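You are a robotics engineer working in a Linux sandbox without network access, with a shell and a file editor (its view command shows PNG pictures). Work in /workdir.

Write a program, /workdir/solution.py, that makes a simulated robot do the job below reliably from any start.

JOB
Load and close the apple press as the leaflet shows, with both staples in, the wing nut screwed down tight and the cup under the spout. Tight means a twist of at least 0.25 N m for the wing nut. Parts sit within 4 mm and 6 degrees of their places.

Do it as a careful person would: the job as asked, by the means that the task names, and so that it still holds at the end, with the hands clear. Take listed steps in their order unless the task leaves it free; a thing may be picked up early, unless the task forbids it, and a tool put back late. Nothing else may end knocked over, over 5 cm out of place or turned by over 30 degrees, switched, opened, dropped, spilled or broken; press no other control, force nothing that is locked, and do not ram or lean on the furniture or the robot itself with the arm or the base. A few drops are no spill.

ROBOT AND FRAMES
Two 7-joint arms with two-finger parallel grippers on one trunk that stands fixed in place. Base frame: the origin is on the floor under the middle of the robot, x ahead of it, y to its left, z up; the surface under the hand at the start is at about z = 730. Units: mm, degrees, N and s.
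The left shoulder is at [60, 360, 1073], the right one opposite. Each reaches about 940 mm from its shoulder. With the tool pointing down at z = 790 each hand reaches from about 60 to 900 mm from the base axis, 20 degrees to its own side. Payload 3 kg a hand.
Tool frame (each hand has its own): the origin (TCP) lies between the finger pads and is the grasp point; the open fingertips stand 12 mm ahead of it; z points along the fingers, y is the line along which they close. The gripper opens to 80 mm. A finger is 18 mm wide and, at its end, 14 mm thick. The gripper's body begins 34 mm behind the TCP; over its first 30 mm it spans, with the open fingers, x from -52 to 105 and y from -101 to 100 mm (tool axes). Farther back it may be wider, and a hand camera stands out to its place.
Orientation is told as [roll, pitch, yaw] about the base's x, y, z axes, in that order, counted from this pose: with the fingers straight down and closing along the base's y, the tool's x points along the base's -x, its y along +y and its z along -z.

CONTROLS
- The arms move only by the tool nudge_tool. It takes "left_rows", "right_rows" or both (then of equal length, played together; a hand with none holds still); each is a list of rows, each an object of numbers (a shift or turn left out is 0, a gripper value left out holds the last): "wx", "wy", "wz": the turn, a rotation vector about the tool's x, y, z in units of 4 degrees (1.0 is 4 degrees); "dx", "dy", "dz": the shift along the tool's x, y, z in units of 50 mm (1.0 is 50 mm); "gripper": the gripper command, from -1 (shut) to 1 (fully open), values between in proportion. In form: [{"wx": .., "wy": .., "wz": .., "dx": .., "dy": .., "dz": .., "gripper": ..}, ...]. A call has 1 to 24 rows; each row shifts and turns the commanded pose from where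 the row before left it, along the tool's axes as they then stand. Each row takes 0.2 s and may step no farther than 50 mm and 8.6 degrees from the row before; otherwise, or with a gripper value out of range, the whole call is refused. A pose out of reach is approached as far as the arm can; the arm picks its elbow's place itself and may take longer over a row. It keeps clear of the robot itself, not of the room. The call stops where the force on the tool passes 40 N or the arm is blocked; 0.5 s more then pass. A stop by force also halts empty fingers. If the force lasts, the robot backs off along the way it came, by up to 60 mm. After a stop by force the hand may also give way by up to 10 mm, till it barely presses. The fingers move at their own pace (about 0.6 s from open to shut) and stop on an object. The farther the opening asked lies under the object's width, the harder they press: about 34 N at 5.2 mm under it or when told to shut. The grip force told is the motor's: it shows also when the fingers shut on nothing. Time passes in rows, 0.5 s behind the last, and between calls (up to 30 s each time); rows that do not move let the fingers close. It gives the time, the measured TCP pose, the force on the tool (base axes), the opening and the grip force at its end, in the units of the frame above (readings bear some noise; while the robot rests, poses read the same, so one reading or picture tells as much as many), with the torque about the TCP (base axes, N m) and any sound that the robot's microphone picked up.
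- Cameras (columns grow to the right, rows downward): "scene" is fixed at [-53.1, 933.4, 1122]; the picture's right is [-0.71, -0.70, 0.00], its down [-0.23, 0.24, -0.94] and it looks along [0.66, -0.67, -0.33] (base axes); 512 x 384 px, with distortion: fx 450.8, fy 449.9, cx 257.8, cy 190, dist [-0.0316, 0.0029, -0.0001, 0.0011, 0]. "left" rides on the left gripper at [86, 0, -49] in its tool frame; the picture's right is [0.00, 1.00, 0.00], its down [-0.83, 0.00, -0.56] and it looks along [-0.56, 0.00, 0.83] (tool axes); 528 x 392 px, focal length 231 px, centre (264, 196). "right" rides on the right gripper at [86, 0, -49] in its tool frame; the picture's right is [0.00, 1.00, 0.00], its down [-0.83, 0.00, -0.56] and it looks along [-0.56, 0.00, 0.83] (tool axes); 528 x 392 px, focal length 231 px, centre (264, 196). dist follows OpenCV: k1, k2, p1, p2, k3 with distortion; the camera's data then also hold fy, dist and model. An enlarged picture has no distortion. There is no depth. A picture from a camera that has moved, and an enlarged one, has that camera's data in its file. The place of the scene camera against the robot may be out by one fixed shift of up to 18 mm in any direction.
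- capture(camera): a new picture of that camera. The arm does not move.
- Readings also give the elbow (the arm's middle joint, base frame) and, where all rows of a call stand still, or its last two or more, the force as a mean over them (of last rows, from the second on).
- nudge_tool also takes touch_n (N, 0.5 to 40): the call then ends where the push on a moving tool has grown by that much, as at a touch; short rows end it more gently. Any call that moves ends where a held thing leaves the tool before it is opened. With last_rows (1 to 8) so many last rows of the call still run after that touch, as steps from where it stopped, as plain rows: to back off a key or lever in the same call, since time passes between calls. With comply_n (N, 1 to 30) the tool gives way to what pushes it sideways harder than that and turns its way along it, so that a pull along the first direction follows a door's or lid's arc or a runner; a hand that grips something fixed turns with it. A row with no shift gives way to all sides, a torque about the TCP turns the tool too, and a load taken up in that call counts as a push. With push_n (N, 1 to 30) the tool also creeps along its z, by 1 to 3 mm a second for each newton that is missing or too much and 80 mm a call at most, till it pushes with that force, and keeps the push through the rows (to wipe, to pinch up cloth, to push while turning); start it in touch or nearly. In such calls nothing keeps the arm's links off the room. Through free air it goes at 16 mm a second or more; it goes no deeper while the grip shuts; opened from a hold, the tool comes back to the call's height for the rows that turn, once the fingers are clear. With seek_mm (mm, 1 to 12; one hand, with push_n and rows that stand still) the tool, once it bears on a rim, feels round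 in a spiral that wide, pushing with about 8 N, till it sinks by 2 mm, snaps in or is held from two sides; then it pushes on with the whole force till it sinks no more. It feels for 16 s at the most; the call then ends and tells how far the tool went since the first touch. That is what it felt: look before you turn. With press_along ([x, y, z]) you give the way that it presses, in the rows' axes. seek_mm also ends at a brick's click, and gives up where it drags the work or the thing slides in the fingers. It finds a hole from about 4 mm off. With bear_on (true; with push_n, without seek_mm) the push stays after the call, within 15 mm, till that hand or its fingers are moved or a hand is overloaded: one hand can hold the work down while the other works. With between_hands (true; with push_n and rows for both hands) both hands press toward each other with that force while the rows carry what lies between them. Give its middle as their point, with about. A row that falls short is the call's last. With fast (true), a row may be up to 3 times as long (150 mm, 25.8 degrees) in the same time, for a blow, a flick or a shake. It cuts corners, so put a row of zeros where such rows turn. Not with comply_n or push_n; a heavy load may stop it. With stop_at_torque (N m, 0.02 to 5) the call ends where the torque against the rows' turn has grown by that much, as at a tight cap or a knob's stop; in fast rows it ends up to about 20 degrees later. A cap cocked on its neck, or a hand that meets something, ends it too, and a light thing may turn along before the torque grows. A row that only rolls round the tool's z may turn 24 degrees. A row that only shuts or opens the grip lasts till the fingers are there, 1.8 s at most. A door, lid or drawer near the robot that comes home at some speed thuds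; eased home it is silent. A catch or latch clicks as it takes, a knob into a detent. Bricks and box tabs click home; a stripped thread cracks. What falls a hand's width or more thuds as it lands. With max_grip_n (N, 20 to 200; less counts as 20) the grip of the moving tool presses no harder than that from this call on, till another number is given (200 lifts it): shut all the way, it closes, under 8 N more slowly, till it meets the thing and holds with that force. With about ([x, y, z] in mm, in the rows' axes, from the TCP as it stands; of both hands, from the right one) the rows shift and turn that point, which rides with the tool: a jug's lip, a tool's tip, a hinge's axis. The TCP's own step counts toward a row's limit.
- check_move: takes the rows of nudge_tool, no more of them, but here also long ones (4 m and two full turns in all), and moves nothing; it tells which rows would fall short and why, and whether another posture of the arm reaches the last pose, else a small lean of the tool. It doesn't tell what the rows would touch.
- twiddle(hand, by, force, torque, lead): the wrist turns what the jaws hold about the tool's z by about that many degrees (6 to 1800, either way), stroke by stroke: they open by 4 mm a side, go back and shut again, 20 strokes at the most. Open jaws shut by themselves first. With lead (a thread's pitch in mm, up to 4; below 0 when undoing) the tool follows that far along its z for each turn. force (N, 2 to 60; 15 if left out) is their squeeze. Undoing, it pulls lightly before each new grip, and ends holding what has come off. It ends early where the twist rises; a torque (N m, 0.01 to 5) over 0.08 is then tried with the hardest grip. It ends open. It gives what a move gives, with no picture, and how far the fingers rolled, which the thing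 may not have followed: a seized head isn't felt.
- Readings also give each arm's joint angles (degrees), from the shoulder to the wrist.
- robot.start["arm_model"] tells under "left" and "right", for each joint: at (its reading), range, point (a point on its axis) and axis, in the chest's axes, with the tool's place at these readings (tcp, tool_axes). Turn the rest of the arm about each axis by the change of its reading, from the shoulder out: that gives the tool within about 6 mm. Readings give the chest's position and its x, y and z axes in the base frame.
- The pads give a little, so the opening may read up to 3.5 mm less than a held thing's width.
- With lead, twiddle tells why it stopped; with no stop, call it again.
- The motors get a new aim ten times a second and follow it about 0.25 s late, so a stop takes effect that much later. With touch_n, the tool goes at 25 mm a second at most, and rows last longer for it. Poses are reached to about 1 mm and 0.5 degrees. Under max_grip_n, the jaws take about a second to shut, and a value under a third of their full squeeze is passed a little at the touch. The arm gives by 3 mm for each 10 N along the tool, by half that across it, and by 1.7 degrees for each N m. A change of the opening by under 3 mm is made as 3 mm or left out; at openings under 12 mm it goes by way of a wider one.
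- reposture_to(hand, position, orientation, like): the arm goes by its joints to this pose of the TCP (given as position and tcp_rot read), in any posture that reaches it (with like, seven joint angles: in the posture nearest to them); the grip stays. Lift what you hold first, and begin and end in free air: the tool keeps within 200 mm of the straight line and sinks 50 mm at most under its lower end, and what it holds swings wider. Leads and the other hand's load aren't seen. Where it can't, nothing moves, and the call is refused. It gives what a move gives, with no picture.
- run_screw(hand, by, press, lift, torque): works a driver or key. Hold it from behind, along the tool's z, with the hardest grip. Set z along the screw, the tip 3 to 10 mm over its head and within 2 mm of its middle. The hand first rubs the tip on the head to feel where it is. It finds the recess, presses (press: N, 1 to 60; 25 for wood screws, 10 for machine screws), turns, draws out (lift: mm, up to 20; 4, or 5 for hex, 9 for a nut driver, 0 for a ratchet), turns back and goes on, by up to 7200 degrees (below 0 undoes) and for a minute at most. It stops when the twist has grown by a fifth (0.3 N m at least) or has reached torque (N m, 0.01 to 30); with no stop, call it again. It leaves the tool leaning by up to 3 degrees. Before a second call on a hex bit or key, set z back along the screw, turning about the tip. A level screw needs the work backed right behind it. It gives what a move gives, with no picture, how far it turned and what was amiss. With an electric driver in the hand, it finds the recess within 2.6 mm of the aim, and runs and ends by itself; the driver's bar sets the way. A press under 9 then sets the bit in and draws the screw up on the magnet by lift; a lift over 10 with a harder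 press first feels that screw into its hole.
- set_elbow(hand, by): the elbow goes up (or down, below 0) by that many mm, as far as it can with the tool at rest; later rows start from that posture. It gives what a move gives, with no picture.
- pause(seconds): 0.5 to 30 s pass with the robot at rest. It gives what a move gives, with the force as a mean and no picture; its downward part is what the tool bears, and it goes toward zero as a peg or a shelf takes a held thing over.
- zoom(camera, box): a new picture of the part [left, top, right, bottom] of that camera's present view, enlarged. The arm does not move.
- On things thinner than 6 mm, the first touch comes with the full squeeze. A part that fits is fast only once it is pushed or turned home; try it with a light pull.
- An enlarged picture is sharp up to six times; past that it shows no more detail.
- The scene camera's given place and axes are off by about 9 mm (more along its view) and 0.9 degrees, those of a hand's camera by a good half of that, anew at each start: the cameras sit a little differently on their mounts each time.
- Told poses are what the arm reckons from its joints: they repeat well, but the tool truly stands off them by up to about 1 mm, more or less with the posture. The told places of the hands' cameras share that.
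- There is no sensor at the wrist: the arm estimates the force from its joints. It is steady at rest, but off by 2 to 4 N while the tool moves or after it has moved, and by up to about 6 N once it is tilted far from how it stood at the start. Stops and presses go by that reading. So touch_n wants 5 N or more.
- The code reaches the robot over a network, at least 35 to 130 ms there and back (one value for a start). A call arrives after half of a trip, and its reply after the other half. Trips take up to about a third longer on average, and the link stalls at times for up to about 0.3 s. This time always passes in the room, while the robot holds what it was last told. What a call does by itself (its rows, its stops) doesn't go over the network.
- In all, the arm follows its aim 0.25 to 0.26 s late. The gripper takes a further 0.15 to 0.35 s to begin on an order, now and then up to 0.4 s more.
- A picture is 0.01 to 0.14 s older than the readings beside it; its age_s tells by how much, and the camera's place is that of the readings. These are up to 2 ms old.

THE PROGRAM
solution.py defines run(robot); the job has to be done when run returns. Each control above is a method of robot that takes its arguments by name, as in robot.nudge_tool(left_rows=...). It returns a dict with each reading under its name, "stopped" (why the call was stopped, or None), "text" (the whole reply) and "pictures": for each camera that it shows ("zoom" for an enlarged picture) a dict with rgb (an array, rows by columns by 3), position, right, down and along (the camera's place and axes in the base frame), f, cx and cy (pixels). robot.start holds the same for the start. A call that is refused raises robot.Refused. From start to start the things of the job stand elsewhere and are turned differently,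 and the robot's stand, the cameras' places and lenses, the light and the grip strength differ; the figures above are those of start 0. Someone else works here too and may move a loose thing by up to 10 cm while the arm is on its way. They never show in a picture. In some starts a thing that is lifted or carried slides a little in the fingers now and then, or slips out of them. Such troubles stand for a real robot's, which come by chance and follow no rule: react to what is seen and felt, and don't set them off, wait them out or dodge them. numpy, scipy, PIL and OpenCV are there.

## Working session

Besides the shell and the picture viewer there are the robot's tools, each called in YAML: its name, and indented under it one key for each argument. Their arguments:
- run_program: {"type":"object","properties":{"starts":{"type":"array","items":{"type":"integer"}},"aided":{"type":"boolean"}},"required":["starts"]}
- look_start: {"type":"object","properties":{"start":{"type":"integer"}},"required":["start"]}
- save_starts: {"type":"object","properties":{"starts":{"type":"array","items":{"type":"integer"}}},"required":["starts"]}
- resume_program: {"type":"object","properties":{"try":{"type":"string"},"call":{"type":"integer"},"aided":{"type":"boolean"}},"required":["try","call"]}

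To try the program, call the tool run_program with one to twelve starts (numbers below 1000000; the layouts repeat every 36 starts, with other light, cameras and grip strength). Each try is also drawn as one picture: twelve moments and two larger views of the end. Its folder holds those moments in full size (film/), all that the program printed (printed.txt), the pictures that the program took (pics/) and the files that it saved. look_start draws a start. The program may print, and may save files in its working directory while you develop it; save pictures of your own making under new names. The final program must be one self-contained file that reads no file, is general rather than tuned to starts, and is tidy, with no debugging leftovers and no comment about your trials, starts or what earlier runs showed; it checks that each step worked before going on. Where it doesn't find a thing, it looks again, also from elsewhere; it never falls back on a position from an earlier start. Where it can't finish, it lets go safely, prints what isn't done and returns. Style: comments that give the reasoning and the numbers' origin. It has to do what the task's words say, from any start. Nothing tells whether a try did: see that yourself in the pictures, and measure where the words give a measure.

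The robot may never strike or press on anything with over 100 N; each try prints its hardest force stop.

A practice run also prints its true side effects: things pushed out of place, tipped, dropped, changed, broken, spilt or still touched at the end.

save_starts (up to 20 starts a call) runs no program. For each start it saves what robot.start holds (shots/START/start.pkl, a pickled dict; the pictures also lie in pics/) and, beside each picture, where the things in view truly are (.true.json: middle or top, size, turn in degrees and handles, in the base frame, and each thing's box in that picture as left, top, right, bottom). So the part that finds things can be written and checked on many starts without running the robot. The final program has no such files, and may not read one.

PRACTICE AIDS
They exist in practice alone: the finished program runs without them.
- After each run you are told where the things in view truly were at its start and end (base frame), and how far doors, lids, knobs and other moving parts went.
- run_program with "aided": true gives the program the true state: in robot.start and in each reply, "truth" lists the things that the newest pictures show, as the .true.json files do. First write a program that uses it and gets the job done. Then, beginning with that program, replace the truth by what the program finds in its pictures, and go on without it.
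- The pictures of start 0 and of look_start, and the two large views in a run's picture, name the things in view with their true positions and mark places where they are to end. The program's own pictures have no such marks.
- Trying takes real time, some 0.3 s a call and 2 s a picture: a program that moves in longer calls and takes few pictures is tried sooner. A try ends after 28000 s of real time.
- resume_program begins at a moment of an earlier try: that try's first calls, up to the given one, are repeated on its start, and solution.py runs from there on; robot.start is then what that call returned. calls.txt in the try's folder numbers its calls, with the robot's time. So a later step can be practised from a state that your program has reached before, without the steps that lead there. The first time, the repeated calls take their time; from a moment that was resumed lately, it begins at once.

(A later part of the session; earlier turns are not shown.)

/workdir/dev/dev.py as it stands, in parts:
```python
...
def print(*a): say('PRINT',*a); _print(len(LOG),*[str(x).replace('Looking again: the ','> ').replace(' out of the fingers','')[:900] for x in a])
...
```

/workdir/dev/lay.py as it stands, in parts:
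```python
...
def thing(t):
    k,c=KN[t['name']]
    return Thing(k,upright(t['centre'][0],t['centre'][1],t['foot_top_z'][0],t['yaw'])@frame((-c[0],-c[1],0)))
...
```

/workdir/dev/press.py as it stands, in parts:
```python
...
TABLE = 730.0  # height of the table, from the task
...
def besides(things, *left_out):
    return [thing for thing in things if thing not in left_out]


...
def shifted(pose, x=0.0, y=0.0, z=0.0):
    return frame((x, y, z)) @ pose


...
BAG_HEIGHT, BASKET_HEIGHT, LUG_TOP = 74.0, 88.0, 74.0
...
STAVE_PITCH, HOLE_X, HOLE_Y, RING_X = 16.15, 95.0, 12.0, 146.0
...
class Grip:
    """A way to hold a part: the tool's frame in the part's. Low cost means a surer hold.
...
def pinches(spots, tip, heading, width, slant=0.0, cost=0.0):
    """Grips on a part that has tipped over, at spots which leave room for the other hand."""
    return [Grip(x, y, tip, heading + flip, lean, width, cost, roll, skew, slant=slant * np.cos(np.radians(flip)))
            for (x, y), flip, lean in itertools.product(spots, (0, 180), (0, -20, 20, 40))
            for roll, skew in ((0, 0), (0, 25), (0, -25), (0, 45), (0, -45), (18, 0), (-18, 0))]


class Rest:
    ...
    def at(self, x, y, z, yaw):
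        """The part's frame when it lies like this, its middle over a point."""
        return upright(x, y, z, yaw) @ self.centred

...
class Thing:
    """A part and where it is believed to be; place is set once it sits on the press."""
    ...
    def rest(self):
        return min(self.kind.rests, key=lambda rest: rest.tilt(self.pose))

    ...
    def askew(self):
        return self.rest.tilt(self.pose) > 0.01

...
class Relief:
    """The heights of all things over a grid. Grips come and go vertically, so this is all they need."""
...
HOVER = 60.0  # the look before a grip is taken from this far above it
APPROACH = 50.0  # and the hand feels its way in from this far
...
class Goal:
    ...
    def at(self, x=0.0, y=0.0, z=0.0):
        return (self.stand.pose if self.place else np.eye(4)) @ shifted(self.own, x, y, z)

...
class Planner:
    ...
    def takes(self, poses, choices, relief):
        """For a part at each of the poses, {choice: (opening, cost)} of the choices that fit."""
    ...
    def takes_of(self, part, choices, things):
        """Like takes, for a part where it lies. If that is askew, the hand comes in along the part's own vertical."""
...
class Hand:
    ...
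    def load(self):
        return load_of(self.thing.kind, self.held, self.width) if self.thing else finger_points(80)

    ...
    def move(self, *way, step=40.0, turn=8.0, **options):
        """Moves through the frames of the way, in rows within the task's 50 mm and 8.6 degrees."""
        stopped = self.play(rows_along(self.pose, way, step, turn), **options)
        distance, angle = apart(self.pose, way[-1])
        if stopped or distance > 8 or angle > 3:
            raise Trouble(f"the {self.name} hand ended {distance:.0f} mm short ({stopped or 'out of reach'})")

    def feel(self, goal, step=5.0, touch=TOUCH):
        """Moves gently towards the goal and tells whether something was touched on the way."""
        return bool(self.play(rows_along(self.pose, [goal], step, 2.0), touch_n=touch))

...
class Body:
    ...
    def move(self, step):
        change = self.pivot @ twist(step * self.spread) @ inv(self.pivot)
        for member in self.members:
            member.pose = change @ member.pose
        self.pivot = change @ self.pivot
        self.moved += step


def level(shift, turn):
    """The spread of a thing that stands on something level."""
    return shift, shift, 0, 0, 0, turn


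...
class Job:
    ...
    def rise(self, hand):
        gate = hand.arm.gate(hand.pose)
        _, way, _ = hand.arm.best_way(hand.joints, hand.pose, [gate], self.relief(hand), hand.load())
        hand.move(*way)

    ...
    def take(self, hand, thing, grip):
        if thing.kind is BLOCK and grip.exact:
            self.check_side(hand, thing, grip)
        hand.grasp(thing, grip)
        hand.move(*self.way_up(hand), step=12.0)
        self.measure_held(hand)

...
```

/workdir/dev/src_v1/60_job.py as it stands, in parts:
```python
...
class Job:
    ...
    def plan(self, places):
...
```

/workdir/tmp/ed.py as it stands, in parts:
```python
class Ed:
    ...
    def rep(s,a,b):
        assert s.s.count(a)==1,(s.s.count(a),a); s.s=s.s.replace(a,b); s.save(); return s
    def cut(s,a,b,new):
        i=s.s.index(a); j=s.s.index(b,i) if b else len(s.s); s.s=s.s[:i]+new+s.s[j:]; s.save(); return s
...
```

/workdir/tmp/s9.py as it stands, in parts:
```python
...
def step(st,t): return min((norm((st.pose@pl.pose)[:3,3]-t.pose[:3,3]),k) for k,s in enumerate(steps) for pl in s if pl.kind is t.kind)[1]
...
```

View /workdir/tmp/a.png

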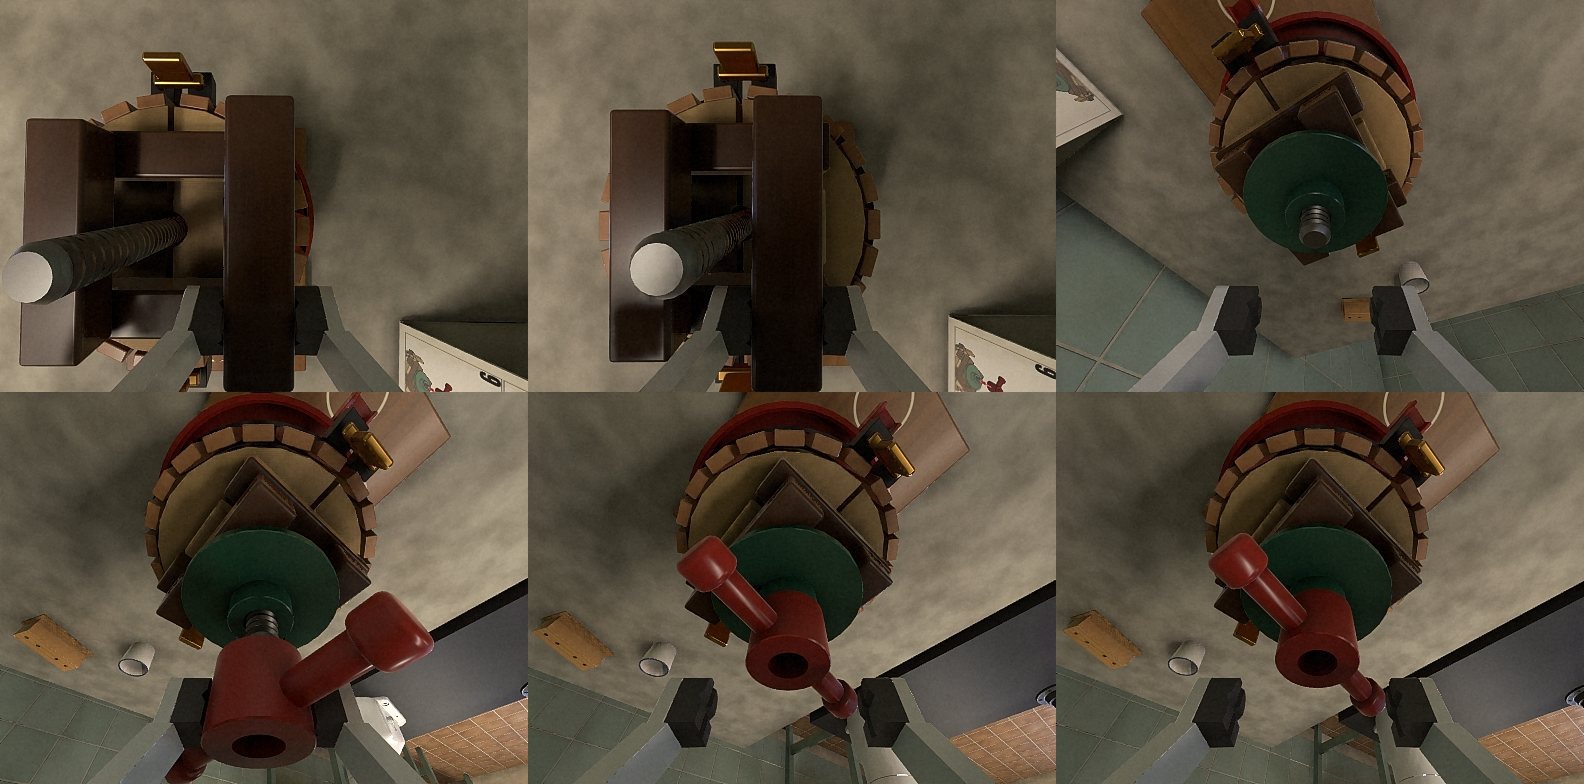

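```bash
cd /workdir && cat runs/057_start342/printed.txt | cut -c1-200; python3 - <<'EOF'
import glob,json,numpy as np
fs=sorted(glob.glob('/workdir/runs/057_start342/pics/*.json'),key=lambda f:int(f.split('/')[-1].split('_')[0]))
print(json.load(open(fs[5])).keys())
for f in fs[:95]:
    d=json.load(open(f)); print(f.split('/')[-1][:-5],np.round(d['position']).astype(int).tolist(),end=' | ')
EOF
```

```text
Looking again: the left hand ended 60 mm short (stopped in row 2 (left hand): the force on the tool changed by as much as was asked; the commanded pose now lies on the row's line, as far along as the 
Looking again: the basket half slipped out of the fingers.
Looking again: a bag seems to have been pushed out of its place.
Looking again: a bag seems to have been pushed out of its place.
Looking again: no grip brings the bag to where it has to go.
Looking again: the staple slipped out of the fingers.
The press is loaded and closed, the wing nut is tight and the cup is under the spout.
dict_keys(['position', 'right', 'down', 'along', 'f', 'cx', 'cy', 'age_s'])
000_left [436, 217, 1127] | 000_scene [134, -13, 2223] | 000_right [451, -223, 1039] | 009_right [594, -300, 1138] | 013_right [563, -96, 1138] | 018_right [430, -321, 1164] | 023_right [419, -116, 1164] | 028_right [621, -223, 1166] | 038_left [595, 250, 1139] | 042_left [561, 563, 1140] | 045_left [409, 558, 1165] | 050_left [419, 256, 1166] | 055_left [620, 422, 1165] | 061_left [823, 635, 919] | 068_left [822, 636, 859] | 072_left [822, 636, 899] | 081_left [675, 320, 967] | 083_left [629, 320, 967] | 092_left [629, 319, 972] | 094_left [629, 319, 1002] | 103_left [758, 331, 904] | 109_left [757, 330, 845] | 113_left [757, 330, 885] | 120_left [387, -290, 885] | 129_left [387, -287, 875] | 131_left [387, -287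, 905] | 142_right [597, -287, 858] | 145_right [598, -289, 798] | 148_right [597, -289, 839] | 154_right [498, 150, 903] | 156_right [545, 148, 896] | 165_right [544, 149, 900] | 167_right [544, 149, 930] | 177_left [693, 604, 975] | 181_left [693, 604, 915] | 184_left [693, 604, 954] | 203_left [794, 331, 1153] | 206_left [693, 434, 1153] | 209_left [526, 331, 1111] | 213_left [609, 187, 1111] | 219_left [669, 380, 1039] | 222_left [441, 319, 1040] | 225_left [535, 146, 1083] | 230_left [731, 151, 1039] | 238_left [417, 562, 975] | 242_left [417, 563, 915] | 245_left [417, 562, 955] | 252_left [445, 260, 1021] | 254_left [507, 263, 1020] | 263_left [506, 262, 1027] | 265_left [507, 262, 1058] | 274_left [796, 278, 1034] | 277_left [628, 444, 1032] | 281_left [526, 277, 1075] | 284_left [545, 132, 1032] | 294_left [853, 293, 914] | 298_left [852, 293, 854] | 301_left [852, 294, 894] | 310_left [330, 503, 923] | 317_left [330, 504, 913] | 319_left [330, 504, 943] | 328_right [369, 272, 915] | 334_right [371, 271, 857] | 337_right [372, 271, 896] | 342_right [636, -361, 941] | 350_right [525, -195, 844] | 352_left [522, 117, 1053] | 354_left [488, 66, 1025] | 367_left [465, 33, 1005] | 375_left [726, 288, 1022] | 377_left [665, 286, 1022] | 386_left [667, 285, 1026] | 388_left [667, 285, 1056] | 397_left [796, 276, 1033] | 400_left [628, 442, 1032] | 403_left [527, 276, 1075] | 406_left [545, 131, 1032] | 414_left [501, 278, 1056] | 417_left [502, 278, 995] | 420_left [502, 278, 1035] | 427_left [301, 366, 959] | 435_left [301, 366, 949] | 437_left [301, 366, 980] | 448_left [664, 248, 1055] | 454_left [664, 248, 995] | 457_left [663, 248, 1035] | 463_left [371, 548, 960] | 472_left [371, 550, 948] | 474_left [370, 550, 979] | 482_left [789, 271, 1034] | 485_left [705, 416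, 1033] | 489_left [532, 322, 1075] | 492_left [537, 127, 1032] | 500_left [629, 392, 939] | 506_left [630, 392, 879] | 
```

```bash
cd /workdir && cat > tmp/pp.py <<'EOF'
# pp.py RUN cols scale name... : the program's pictures -> tmp/a.png
import sys,cv2,numpy as np,glob
run,cols,sc=sys.argv[1],int(sys.argv[2]),float(sys.argv[3]); ims=[]
for n in sys.argv[4:]:
    f=glob.glob(f'/workdir/runs/{run}/pics/{int(n):03d}_*.png')[0]; im=cv2.resize(cv2.imread(f),(int(528*sc),int(392*sc)),interpolation=cv2.INTER_AREA)
    cv2.putText(im,f.split('/')[-1][:-4],(4,16),0,0.55,(0,255,255),2); ims.append(im)
while len(ims)%cols: ims.append(0*ims[0])
cv2.imwrite('/workdir/tmp/a.png',np.vstack([np.hstack(ims[i:i+cols]) for i in range(0,len(ims),cols)]))
EOF
python3 tmp/pp.py 057_start342 4 0.75 165 167 184 203 206 209 213 219 222 230 254 263 265 274 277 281 284 377 386 388; sed -n 172,190p runs/057_start342/calls.txt | tr '\n' ';'
```

```text
172 299.4 s nudge_tool;173 300.7 s nudge_tool;174 300.8 s capture;175 300.9 s check_move;176 304.7 s nudge_tool;177 304.8 s capture;178 305.0 s check_move;179 308.7 s nudge_tool;180 308.8 s capture;181 309.0 s check_move;182 312.8 s nudge_tool;183 312.8 s capture;184 343.6 s nudge_tool;185 343.8 s check_move;186 349.1 s nudge_tool;187 350.5 s nudge_tool;188 350.5 s capture;189 350.7 s check_move;190 354.5 s nudge_tool;
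```

View /workdir/tmp/a.png

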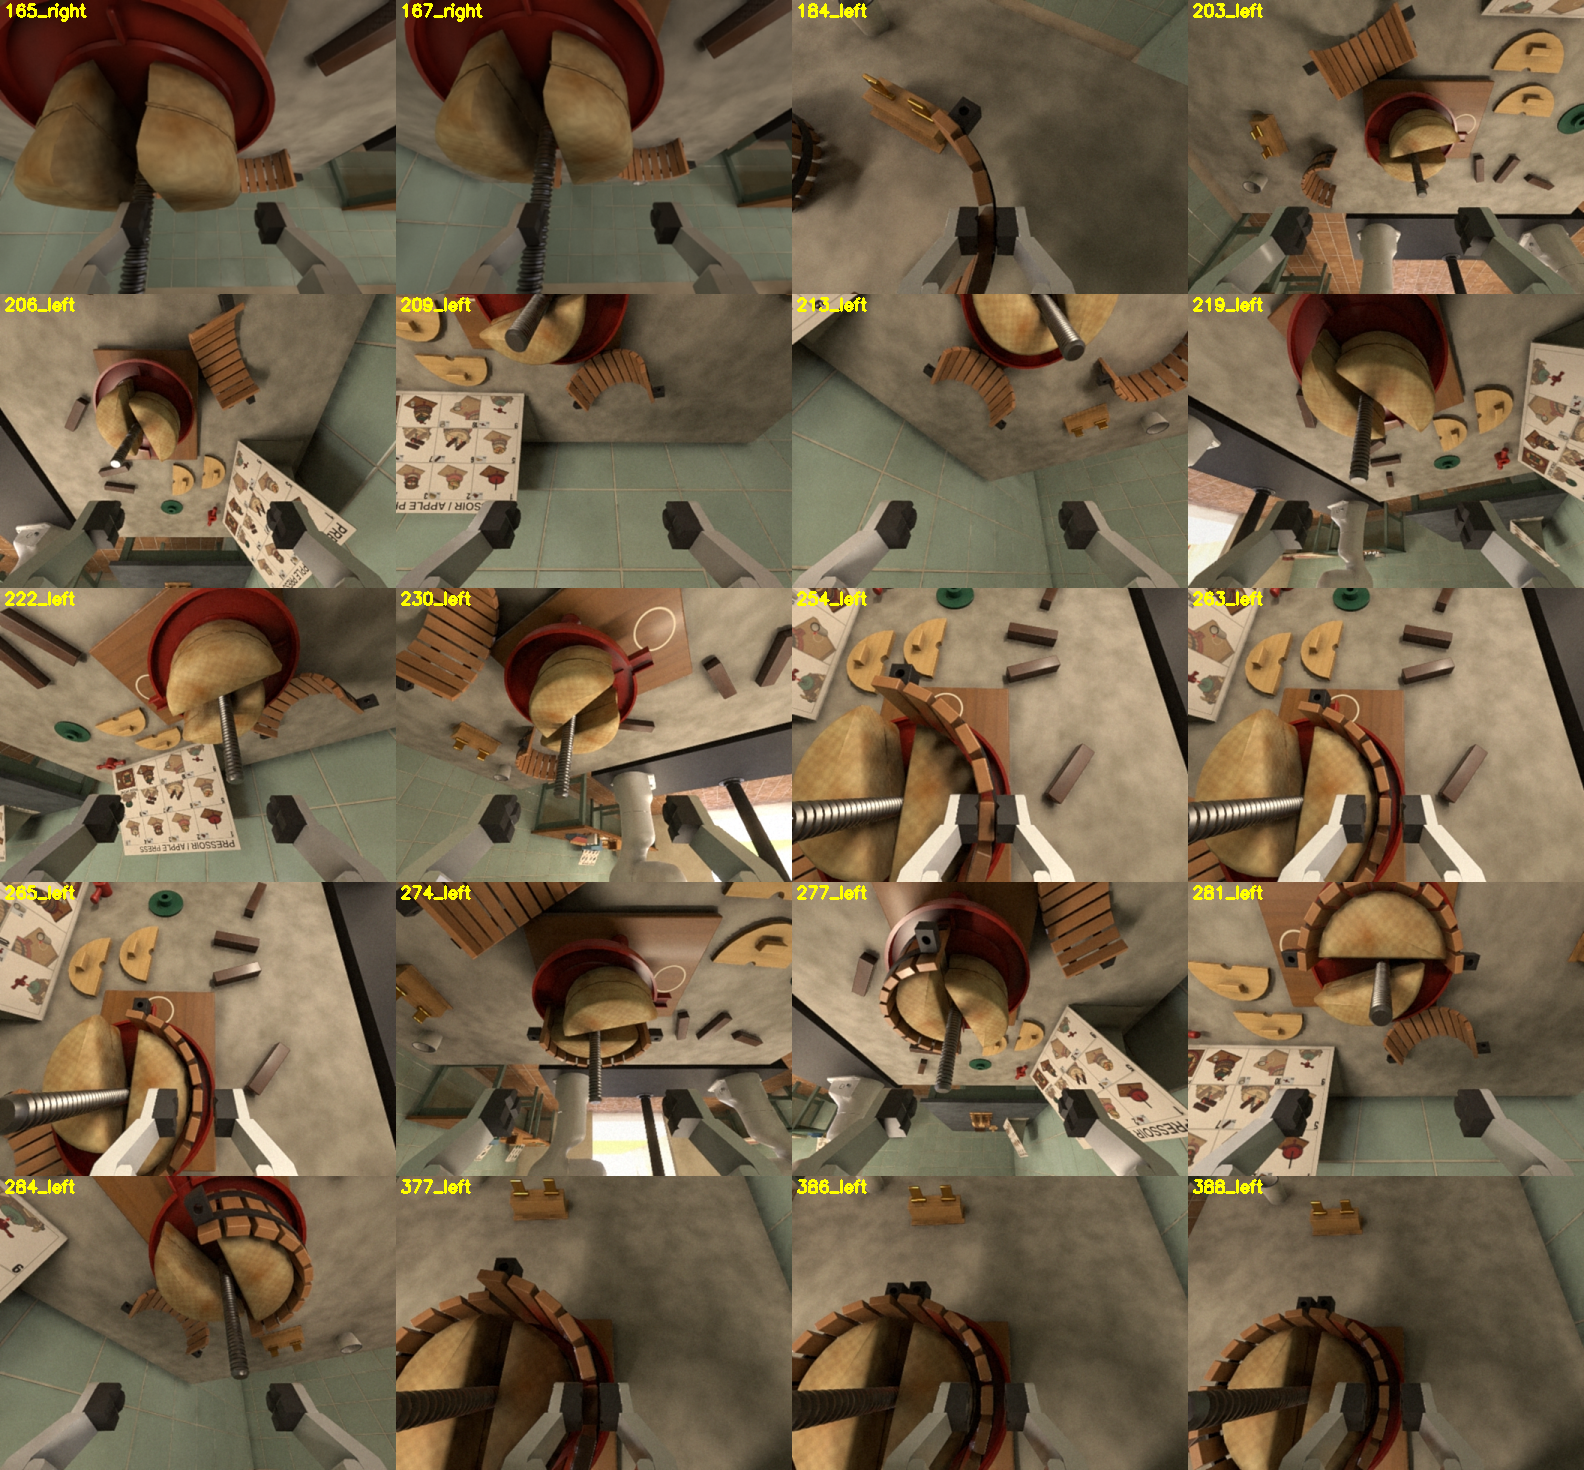

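```bash
cd /workdir && python3 - <<'EOF'
import glob,json,numpy as np
fs=sorted(glob.glob('/workdir/runs/057_start346/pics/*.json'),key=lambda f:int(f.split('/')[-1].split('_')[0]))
for f in fs[13:112]:
    d=json.load(open(f)); n=f.split('/')[-1][:-5]; print(n[:5],*np.round(d['position']).astype(int).tolist(),end=' | ')
EOF
```

```text
062_l 818 341 931 | 069_l 817 342 871 | 073_l 817 341 910 | 079_l 673 160 976 | 081_l 627 159 976 | 090_l 629 159 982 | 092_l 629 160 1011 | 100_l 921 480 953 | 106_l 920 482 892 | 110_l 920 482 931 | 115_l 540 660 930 | 124_l 540 658 921 | 126_l 540 658 951 | 133_l 619 758 859 | 139_l 616 758 798 | 142_l 617 758 838 | 148_l 495 250 903 | 151_l 540 251 902 | 159_l 540 251 907 | 161_l 540 252 937 | 169_l 796 130 1032 | 173_l 713 275 1032 | 176_l 484 214 1032 | 181_l 544 -15 1032 | 188_l 373 389 975 | 195_l 371 386 915 | 198_l 371 386 955 | 205_l 446 141 1021 | 207_l 506 141 1021 | 213_l 506 141 1028 | 215_l 507 140 1058 | 223_l 805 260 885 | 229_l 804 262 824 | 233_l 804 262 866 | 239_l 469 768 864 | 248_l 470 767 856 | 250_l 469 767 886 | 256_l 468 581 975 | 262_l 470 582 915 | 266_l 469 582 955 | 272_l 716 95 1020 | 274_l 659 94 1021 | 284_l 659 94 1028 | 286_l 659 94 1058 | 293_l 778 650 896 | 299_l 778 651 835 | 302_l 776 651 874 | 307_l 581 326 989 | 309_l 580 312 989 | 324_l 580 311 981 | 326_l 581 312 1012 | 334_l 711 659 929 | 339_l 710 657 869 | 342_l 709 658 909 | 352_l 585 80 1025 | 354_l 584 96 1024 | 368_l 585 97 1015 | 370_l 585 97 1045 | 380_r 663 -170 864 | 386_r 663 -172 804 | 389_r 663 -171 843 | 396_r 579 130 1000 | 398_r 538 129 1000 | 404_r 537 127 987 | 406_r 537 127 1017 | 413_r 559 -164 865 | 420_r 558 -165 803 | 423_r 558 -165 843 | 429_r 588 129 1000 | 431_r 625 130 1004 | 436_r 624 130 1004 | 444_r 625 131 1004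 | 451_r 625 131 1003 | 458_r 625 131 1004 | 465_r 625 131 1005 | 483_r 373 96 840 | 485_r 373 95 870 | 493_r 377 240 928 | 497_r 126 95 928 | 500_r 242 7 971 | 503_r 438 12 928 | 511_r 673 137 1081 | 516_r 441 171 1038 | 519_r 440 3 1039 | 522_r 670 -58 1038 | 529_r 354 96 893 | 535_r 353 97 832 | 538_r 353 98 872 | 546_r 567 128 1029 | 548_r 607 129 1028 | 556_r 606 130 1016 | 558_r 606 130 1045 | 570_l 364 -19 888 | 576_l 365 -18 826 | 580_l 365 -18 866 | 588_l 551 67 1018 | 590_l 548 89 1019 | 597_l 548 88 1022 | 599_l 548 88 1052 | 
```

```bash
cd /workdir && python3 tmp/pp.py 057_start346 4 0.75 151 159 161 169 398 404 406 429 431 444 465 511 516 519 548 556
```

```text
(no output)
```

View /workdir/tmp/a.png

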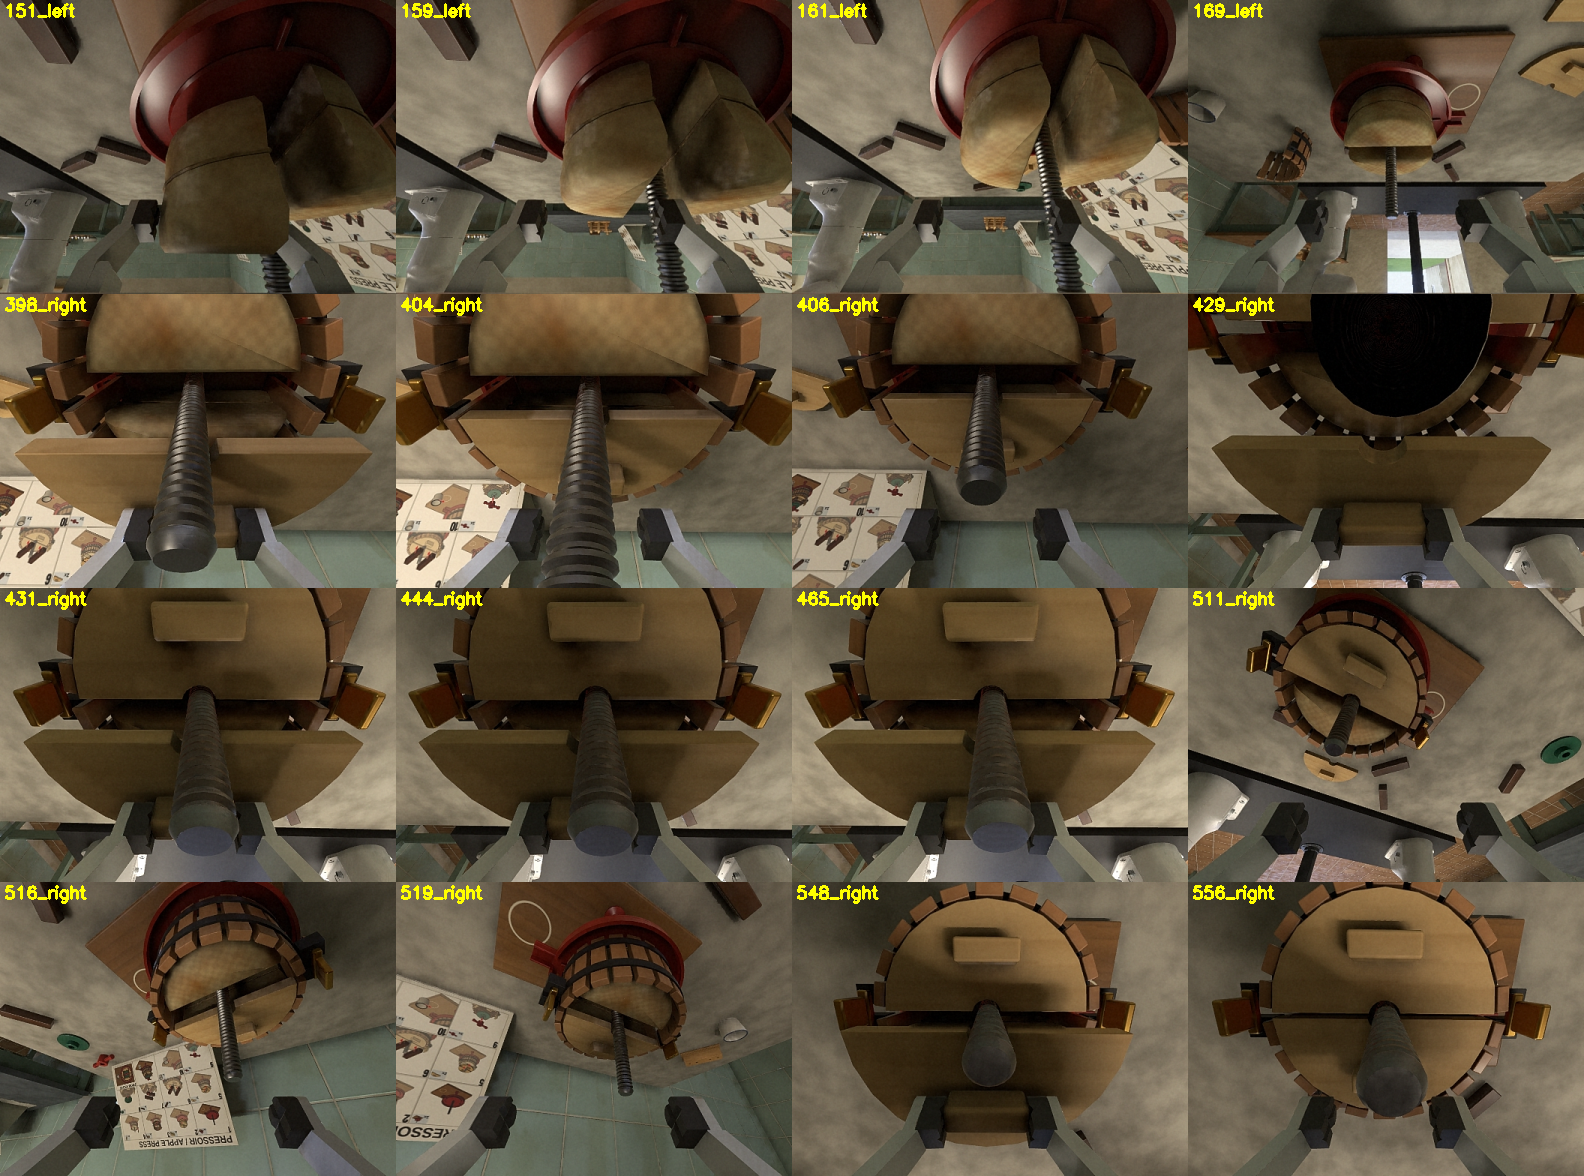

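```bash
cd /workdir && for r in 039 043 046 057; do echo "run $r:"; cat runs/${r}_start*/printed.txt | grep -o "the [a-z ]* slipped" | sort | uniq -c | tr '\n' ';'; echo; done; cat dev/dev.py | head -70; cat tmp/st8.py
```

```text
run 039:

run 043:
      1 the bag slipped;      1 the basket half slipped;      1 the wing nut slipped;
run 046:
      1 the bag slipped;      4 the block slipped;      1 the board slipped;      1 the cup slipped;      1 the staple slipped;      1 the wing nut slipped;
run 057:
      3 the basket half slipped;      3 the block slipped;      1 the cup slipped;      2 the staple slipped;      1 the wing nut slipped;


# ======================================================= DEV ONLY
import pickle, traceback, time
KN={'press stand':(STAND,(40,0)),'basket half':(BASKET,(0,44)),'pomace bag':(BAG,(0,43.5)),'press board':(BOARD,(0,37.7)),'basket staple':(STAPLE,(0,0)),'press block':(BLOCK,(0,0)),'thrust plate':(PLATE,(0,0)),'juice cup':(CUP,(0,0)),'wing nut':(NUT,(0,0))}
LOG=[]; NOTES=[]; LINES=[]; MARKS=[]
DROPS={}   # kind name -> list of (height, shift, tilt) used on successive takes of upright parts
SHIFTS={}  # kind name -> list of (x, y, releases without the check for strays) used on successive placings
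def f1(v,n=1): return np.round(np.array(v,float),n).tolist()
def say(*a): LINES.append(' '.join(map(str,(len(LOG),)+a)))
_print=print
def print(*a): say('PRINT',*a); _print(len(LOG),*[str(x).replace('Looking again: the ','> ').replace(' out of the fingers','')[:900] for x in a])
class LogLink(Link):
    truth=None
    def call(self,tool,**a):
        r=super().call(tool,**a); d=dict(r)
        if d.get('pictures'):
            d['pictures']={k:{**v,'rgb':cv2.imencode('.jpg',v['rgb'],[1,97,cv2.IMWRITE_JPEG_SAMPLING_FACTOR,cv2.IMWRITE_JPEG_SAMPLING_FACTOR_444])[1]} for k,v in d['pictures'].items()} if tool=='capture' else {}
        LOG.append((tool,a,d))
        if tool=='capture': self.truth=r.get('truth')
        if r.get('stopped') and 'by as much as was asked' not in r['stopped']: say('      stopped:',r['stopped'][:130])
        if tool=='check_move' and 'every row is in reach' not in r['text']: say('      check:',r['text'][:300])
        if tool=='reposture_to': say('      reposture',a['hand'],'LOADED' if JOB[0].hands[a['hand']].thing else '')
        for line in r['text'].split('\n'):
            if 'sound' in line.lower() or 'heard' in line.lower(): say('      ',line)
        return r
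JOB=[None]
def terr(thing):
    tr=JOB[0].hands['left'].link.truth or []
    c=[t for t in tr if t['name'] in KN and KN[t['name']][0] is thing.kind]
    if not c: return ''
    m=apply(thing.pose,(*KN[c[0]['name']][1],thing.kind.shape.middle[2])); t=min(c,key=lambda t:norm(t['centre']-m))
    return f"err {f1(m-t['centre'])} {round(wrap(yaw_of(thing.pose)-t['yaw'],thing.kind.upright.period or 1e-9),1)} tilt {round(tilt_of(thing.pose),1)}/{t['tilt']}"
_locate=locate
def locate(views,things,scene,spreads,pivot=None,starts=None,least=25,margin=0.04):
    thing=things[0]; p=thing.pose; m=thing.middle(); r=_locate(views,things,scene,spreads,pivot,starts,least,margin); tag='held' if spreads is IN_HAND else 'loc'
    if pivot is not None or thing.kind in (RING,JOB[0].kind) or (r is not None and r<0.5):
        say('    ',tag,thing.kind.name,r and round(r,2),support(views,things,scene)[1],'by',f1(thing.middle()-m),round(apart(p,thing.pose)[1],1),terr(thing))
    return r
_look=Hand.look
def look(self):
    v=_look(self); NOTES.append((len(LOG),self.name,self.pose,self.width,self.camera.pose.copy(),self.camera.tint,[(t.kind.name,t.pose.copy(),bool(t.place)) for t in JOB[0].things])); v.note=len(NOTES)-1; return v
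Hand.look=look
_lower=Hand.lower
def lower(self,pose,fall=0.0):
    r=_lower(self,pose,fall); say('     lower',r,f1(self.pose[:3,3]-self.tool_for(pose)[:3,3]),'w',self.width,'F',f1(self.reading('wrist_force')))
    if not r: print('high',self.thing.kind.name)
    return r
Hand.lower=lower
_grasp=Hand.grasp
def grasp(self,thing,grip):
    off=apart(self.pose,thing.pose@grip.tool)[0]; _grasp(self,thing,grip); say('     grasp',self.name,'w',self.width,'of',round(grip.width,1),'off',round(off,1),'F',f1(self.reading('wrist_force')))
Hand.grasp=grasp
_find=Finder.find
def find(self,seats=(),fallen=False):
    t=time.time(); r=_find(self,seats,fallen)
    MARKS.append((len(LOG),[v.note for v in self.views],self.kind.name,[(t.kind.name,t.pose.copy(),bool(t.place)) for t in self.known],JOB[0].table,self.window,list(seats),fallen))
    if fallen or len(r)<self.kind.count: say('   find',self.kind.name,round(time.time()-t),'s',[(round(self.merit(t),2),t.kind.rests.index(t.rest),f1(t.middle(),0),terr(t)) for t in r])
    return r
Finder.find=find
class DevJob(Job):
    kind=None
    def transfer(self,plan):
        g=plan.grip; self.kind=plan.thing.kind; go=plan.goal
        say('==',self.kind.name,'rest',self.kind.rests.index(g.rest),plan.hand,'lean',g.lean,'roll',g.roll,'skew',round(g.skew),'cost',round(plan.cost,1),'place' if go.place else f'MEET z{go.at()[2,3]-TABLE:.0f} lean {go.grip.lean} {"place" if go.onward else "TABLE"}' if isinstance(go,Meeting) else f'DRAG {f1((go.at()-plan.thing.pose)[:2,3],0)}' if isinstance(go,Drag) else 'TABLE',f1(plan.thing.middle(),0),'grip',f1(g.tool[:3,3],0),'t',self.hands['left'].link.readings['time_s'])
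        self.plan=plan
        if go.place and SHIFTS.get(self.kind.name) and (s:=SHIFTS[self.kind.name].pop(0)):
            own=go.own; go.own=own@frame((s[0],s[1],0))
            try: super().transfer(plan)
            except Trouble as t:
import sys,pickle,time; sys.path.insert(0,'/workdir/dev')
from press import *
np.set_printoptions(precision=1,suppress=True)
KINDS={k.name:k for k in SEARCH_ORDER}
def state(run,after):
    LOG,NOTES,model,MARKS=pickle.load(open(f'/workdir/runs/{run}/log.pkl','rb'))
    note=[n for n in NOTES if n[0]>after][0]; th=[]
    for name,pose,placed in note[6]:
        t=Thing(KINDS[name],pose); t.place=placed or None; th.append(t)
    rd={}
    for _,_,d in LOG[:5]: rd.update(d)
    rd['arm_model']=model
    return th,MARKS[-1][4],Planner({h:Arm(rd,h) for h in HANDS})
```

```bash
cd /workdir && grep -n -i "basket" runs/056_start300/dev.txt | cut -c1-170 | head -50
```

```text
43:109 == basket half rest 0 left lean 45 roll 0.0 skew 0 cost 3.3 place [406.0, 496.0, 774.0] grip [22.0, 76.0, 88.0] t 202.9
44:118      loc basket half 0.83 352 by [0.8, 0.7, 0.0] 0.1 err [0.4, 0.0, -0.1] -0.5 tilt 0.0/0
45:118      loc basket half None 65 by [0.0, 0.0, 0.0] 0.0 err [-1.2, -0.0, -0.1] 0.1 tilt 0.0/0
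47:124      loc basket half 0.85 275 by [0.2, 0.2, -0.0] 0.0 err [0.6, 0.2, -0.1] -0.5 tilt 0.0/0
49:127      held basket half 0.82 224 by [-1.9, 0.1, -0.2] 1.3 err [0.7, 0.9, -0.3] -0.4 tilt 0.5/0
51:131 PRINT Looking again: the basket half was DROPPED.
52:134 look around basket half [482.0, 389.0, 923.0]
56:150    find basket half 326 s [(np.float64(1.09), 1, [447.0, 415.0, 770.0], 'err [-1.0, 0.3, -1.0] -0.1 tilt 90.0/90')]
58:150 == basket half rest 0 left lean 52 roll 0.0 skew 0 cost 3.4 place [617.0, 495.0, 774.0] grip [-22.0, 76.0, 87.0] t 268.9
59:156      loc basket half 0.78 330 by [-0.0, -0.6, -0.0] 0.0 err [-0.3, -1.2, -0.1] 0.1 tilt 0.0/0
60:156      loc basket half 0.78 178 by [-0.7, -1.0, -0.0] 0.0 err [-1.7, -0.7, -1.0] -0.1 tilt 90.0/90
61:156      loc basket half 0.79 178 by [0.2, 0.2, 0.5] 0.1 err [-1.5, -0.5, -0.5] -0.2 tilt 90.0/90
63:162      loc basket half 0.79 246 by [0.1, 0.3, -0.0] 0.2 err [-0.2, -0.9, -0.1] 0.3 tilt 0.0/0
65:165      held basket half 0.63 224 by [-0.8, 0.4, -0.1] 0.7 err [0.6, -0.4, 0.1] 0.4 tilt 0.2/0
66:169 PRINT Looking again: the basket half was DROPPED.
67:172 look around basket half [605.0, 269.0, 945.0]
71:187    find basket half 297 s []
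72:187 missing ['basket half']
77:232    find basket half 758 s [(np.float64(0.89), 2, [908.0, 330.0, 770.0], 'err [-0.9, -0.7, 0.4] -0.8 tilt 90.0/90')]
79:232 == basket half rest 1 right lean 20 roll 0 skew 0 cost 4.0 MEET z138 lean 52 place [447.0, 415.0, 770.0] grip [79.0, 5.0, 25.0] t 465.4
81:245      loc basket half 0.85 513 by [0.3, -1.6, 0.0] 0.1 err [-0.7, -1.3, -1.0] -0.1 tilt 90.0/90
82:245      loc basket half 0.85 514 by [-0.3, 0.1, 0.5] 0.1 err [-1.0, -1.2, -0.5] -0.2 tilt 90.0/90
84:251      loc basket half 0.77 424 by [0.3, 0.1, 0.0] 0.1 err [-0.4, -1.1, -1.0] 0.0 tilt 90.0/90
86:254      held basket half 0.81 393 by [-0.4, -0.3, -1.8] 1.2 err [-1.0, -1.9, -1.4] -1.7 tilt 90.3/90
87:261      held basket half 0.75 392 by [-1.1, -1.1, 0.0] 0.4 err [-0.9, 0.1, 0.7] 1.5 tilt 14.0/14
88:267      held basket half 0.76 397 by [-0.4, -0.4, -0.0] 0.1 err [-1.9, 0.3, 0.9] 1.3 tilt 14.6/14
89:269      loc basket half 0.75 416 by [0.9, -0.2, -1.1] 0.9 err [-0.6, 0.7, 0.0] 0.6 tilt 14.2/14
90:271      loc basket half 0.78 317 by [1.4, 0.1, -0.9] 0.8 err [-0.1, 0.8, 0.1] 0.6 tilt 14.4/14
92:281      held basket half 0.82 257 by [-0.4, -0.2, -0.6] 1.3 err [-0.1, 0.5, -0.4] 0.2 tilt 13.8/14
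93:289      held basket half 0.68 259 by [-0.5, -3.4, -5.6] 3.1 err [-0.3, -1.1, 0.5] 0.9 tilt 2.3/2
95:291      held basket half 0.75 225 by [0.1, 0.0, -0.2] 0.3 err [0.2, -1.6, -0.2] -0.1 tilt 0.3/0
99:302      loc basket half 0.72 500 by [-0.4, 0.5, -0.0] 0.2 err [-0.6, -1.1, -0.1] -0.3 tilt 0.0/0
100:302      loc basket half 0.74 510 by [-0.0, -0.1, 0.3] 0.2 err [-0.6, -1.3, 0.2] -0.3 tilt 0.2/0
101:302      misfit basket half 0.16
104:302      loc basket half 0.72 500 by [-0.0, 0.0, 0.0] 0.0 err [-0.6, -1.1, -0.1] -0.3 tilt 0.0/0
105:302      loc basket half 0.74 508 by [0.1, -0.1, 0.3] 0.2 err [-0.5, -1.2, 0.2] -0.2 tilt 0.2/0
106:302      misfit basket half 0.16
107:302 == basket half rest 2 left lean 20 roll 0.0 skew 0 cost 8.1 DRAG [-82.0, -58.0] [908.0, 330.0, 770.0] grip [0.0, 98.0, 44.0] t 616.9
108:308      loc basket half 0.63 416 by [-0.1, 1.0, -0.0] 0.1 err [-1.0, 0.3, 0.4] -0.6 tilt 90.0/90
109:308      loc basket half 0.64 415 by [0.1, -0.0, 0.2] 0.3 err [-1.0, 0.3, 0.5] -0.5 tilt 90.3/90
111:314      loc basket half 0.63 332 by [-0.0, 0.3, 0.0] 0.0 err [-1.1, 0.6, 0.4] -0.7 tilt 90.0/90
112:317 PRINT Looking again: the basket half has been moved to where a grip fits.
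113:320 look around basket half [826.0, 273.0, 770.0]
117:333      misfit basket half 0.25
118:333    find basket half 125 s [(np.float64(0.88), 2, [833.0, 274.0, 770.0], 'err [-1.3, -0.6, 0.4] -0.4 tilt 90.0/90')]
120:333 == basket half rest 2 left lean 40 roll 0 skew 0 cost 6.3 MEET z119 lean 45 place [833.0, 274.0, 770.0] grip [-96.0, 21.0, 66.0] t 674.4
121:338      loc basket half 0.6 369 by [0.2, 0.3, 0.0] 0.1 err [-1.0, -0.3, 0.4] -0.3 tilt 90.0/90
122:338      loc basket half 0.62 367 by [-0.2, 0.2, 0.4] 0.2 err [-1.2, -0.1, 0.8] -0.4 tilt 89.8/90
124:340 PRINT Looking again: the left hand touched something on its way to the basket half.
125:343 look around basket half [833.0, 275.0, 770.0]
```

```bash
cd /workdir && cat tmp/ed.py && cp -r dev/src dev/src_v11b && diff -r dev/src dev/src_v11 && cd tmp && python3 - <<'EOF'
from ed import Ed
e=Ed('10')
e.rep('''TABLE = 730.0  # height of the table, from the task
''','''TABLE = 730.0  # height of the table, from the task
UP = (0.0, 0.0, 1.0)
''')
e=Ed('20')
e.rep('''    width is the part's between the pads, span the room that it takes between them before they shut.
    """

    def __init__(self, x, y, tip, heading, lean, width, cost=0.0, roll=0.0, skew=0.0, exact=True, slant=0.0):
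''','''    width is the part's between the pads, span the room that it takes between them before they shut.
    way_out is the direction in which the fingers leave the part as it lies; they come in along the same line.
    """

    def __init__(self, x, y, tip, heading, lean, width, cost=0.0, roll=0.0, skew=0.0, exact=True, slant=0.0,
                 way_out=UP):
''')
e.rep('''        self.width, self.lean, self.roll, self.skew, self.rest = width, lean, roll, skew, None
''','''        self.width, self.lean, self.roll, self.skew, self.way_out, self.rest = width, lean, roll, skew, way_out, None
''')
e.rep('''def staple_grips():''','''def arch_grips():
    # Arch up, its weight would twist it out of a grip on a lug. So one finger goes in under the arch, from an open
    # end, and the pads take the last two staves at their seam, which slants by 17 degrees. The more the hand leans,
    # the deeper the pads get before its body meets the arch; at the half's top end the lug is in their way.
    for side, (lean, depth) in itertools.product((1, -1), ((35, 1), (45, 7))):
        yield Grip(74.2 * side, -depth, 8, 90, lean, 9, (7 - depth) / 6, slant=-17 * side, way_out=(0, 0.9, 0.44))
        yield Grip(74.2 * side, -BASKET_HEIGHT, 8, -90, lean, 9, 2, slant=17 * side, way_out=(0, -0.9, 0.44))


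def staple_grips():''')
e.rep('''pinches([(HOLE_X + 1, -66), (-HOLE_X - 1, -66)], 2, 0, 16)),''','''arch_grips()),''')
e.rep('''    @property
    def up(self):
        """The direction that would be vertical if it lay level."""
        return (self.pose @ inv(self.rest.frame))[:3, 2]
''','''    def way_out(self, grip):
        """The grip's way out in the base frame; it tilts along if the part lies askew."""
        return (self.pose @ inv(grip.rest.frame))[:3, :3] @ grip.way_out
''')
e=Ed('30')
e.cut('''    def takes_of(self, part, choices, things):''','''    @staticmethod
    def opening(''','''    def takes_of(self, part, choices, things):
        """Like takes, for a part where it lies. The relief serves for a vertical way in; others are tried stepwise."""
        if not part.askew and all(grip.way_out == UP for _, grip in choices):
            return self.takes([part.pose], choices, Relief(things))[0]
        alone = Thing(part.kind, part.rest.at(0, 0, TABLE + 200, 0))
        own, others, found = Relief([alone]), Relief(besides(things, part)), {}
        for way in sorted({grip.way_out for _, grip in choices}):
            group = [(hand, grip) for hand, grip in choices
                     if grip.way_out == way and (way != UP or self.opening(alone.pose, grip, own))]
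            if group:
                poses = [shifted(part.pose, *far * part.way_out(group[0][1])) for far in np.linspace(0, HOVER, 4)]
                takes, *before = self.takes(poses, group, others)
                found.update({choice: take for choice, take in takes.items()
                              if all(choice in step and step[choice][0] >= take[0] for step in before)})
        return found

''')
e.rep('''                tried += [replace(plan, cost=plan.cost + cost, path=[shifted(take, z=HOVER), take, *path])
''','''                hover = shifted(take, *HOVER * plan.thing.way_out(plan.grip))
                tried += [replace(plan, cost=plan.cost + cost, path=[hover, take, *path])
''')
e=Ed('40')
e.rep('''        self.aims = []  # that thing at each free spot that the hand has made for with it
''','''        self.aims = []  # that thing at each free spot that the hand has made for with it
        self.way_out = np.array(UP)  # for the empty fingers, from where they stand
''')
e.rep('''inv(self.pose) @ thing.pose, []
''','''inv(self.pose) @ thing.pose, []
        self.way_out = np.array(UP)
''')
e=Ed('60')
e.rep('''        hand.move(shifted(thing.pose @ grip.tool, *APPROACH * thing.up))
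''','''        hand.way_out = thing.way_out(grip)
        hand.move(shifted(thing.pose @ grip.tool, *APPROACH * hand.way_out))
''')
e.rep('''        hand.move(shifted(hand.pose, z=HOVER / 2), step=10.0)
''','''        hand.move(shifted(hand.pose, *HOVER / 2 * thing.way_out(hand.grip)), step=10.0)
''')
e.rep('''                hand.feel(shifted(hand.pose, z=HOVER), step=10.0, touch=15.0)
                self.rise(hand)
''','''                hand.feel(shifted(hand.pose, *HOVER * hand.way_out), step=10.0, touch=15.0)
                hand.way_out = np.array(UP)
                self.rise(hand)
''')
EOF
cd /workdir; cat dev/src/*.py > dev/press.py; python3 -m py_compile dev/press.py; awk 'length>120' dev/press.py; grep -n "\.up\b" dev/press.py dev/dev.py; diff -r dev/src dev/src_v11 | grep -c '^[<>]'
```

```text
class Ed:
    def __init__(s,n):
        import glob; s.p=glob.glob(f'/workdir/dev/src/{n}*.py')[0] if n[0].isdigit() else n; s.s=open(s.p).read()
    def rep(s,a,b):
        assert s.s.count(a)==1,(s.s.count(a),a); s.s=s.s.replace(a,b); s.save(); return s
    def cut(s,a,b,new):
        i=s.s.index(a); j=s.s.index(b,i) if b else len(s.s); s.s=s.s[:i]+new+s.s[j:]; s.save(); return s
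    def save(s): open(s.p,'w').write(s.s)
58
```

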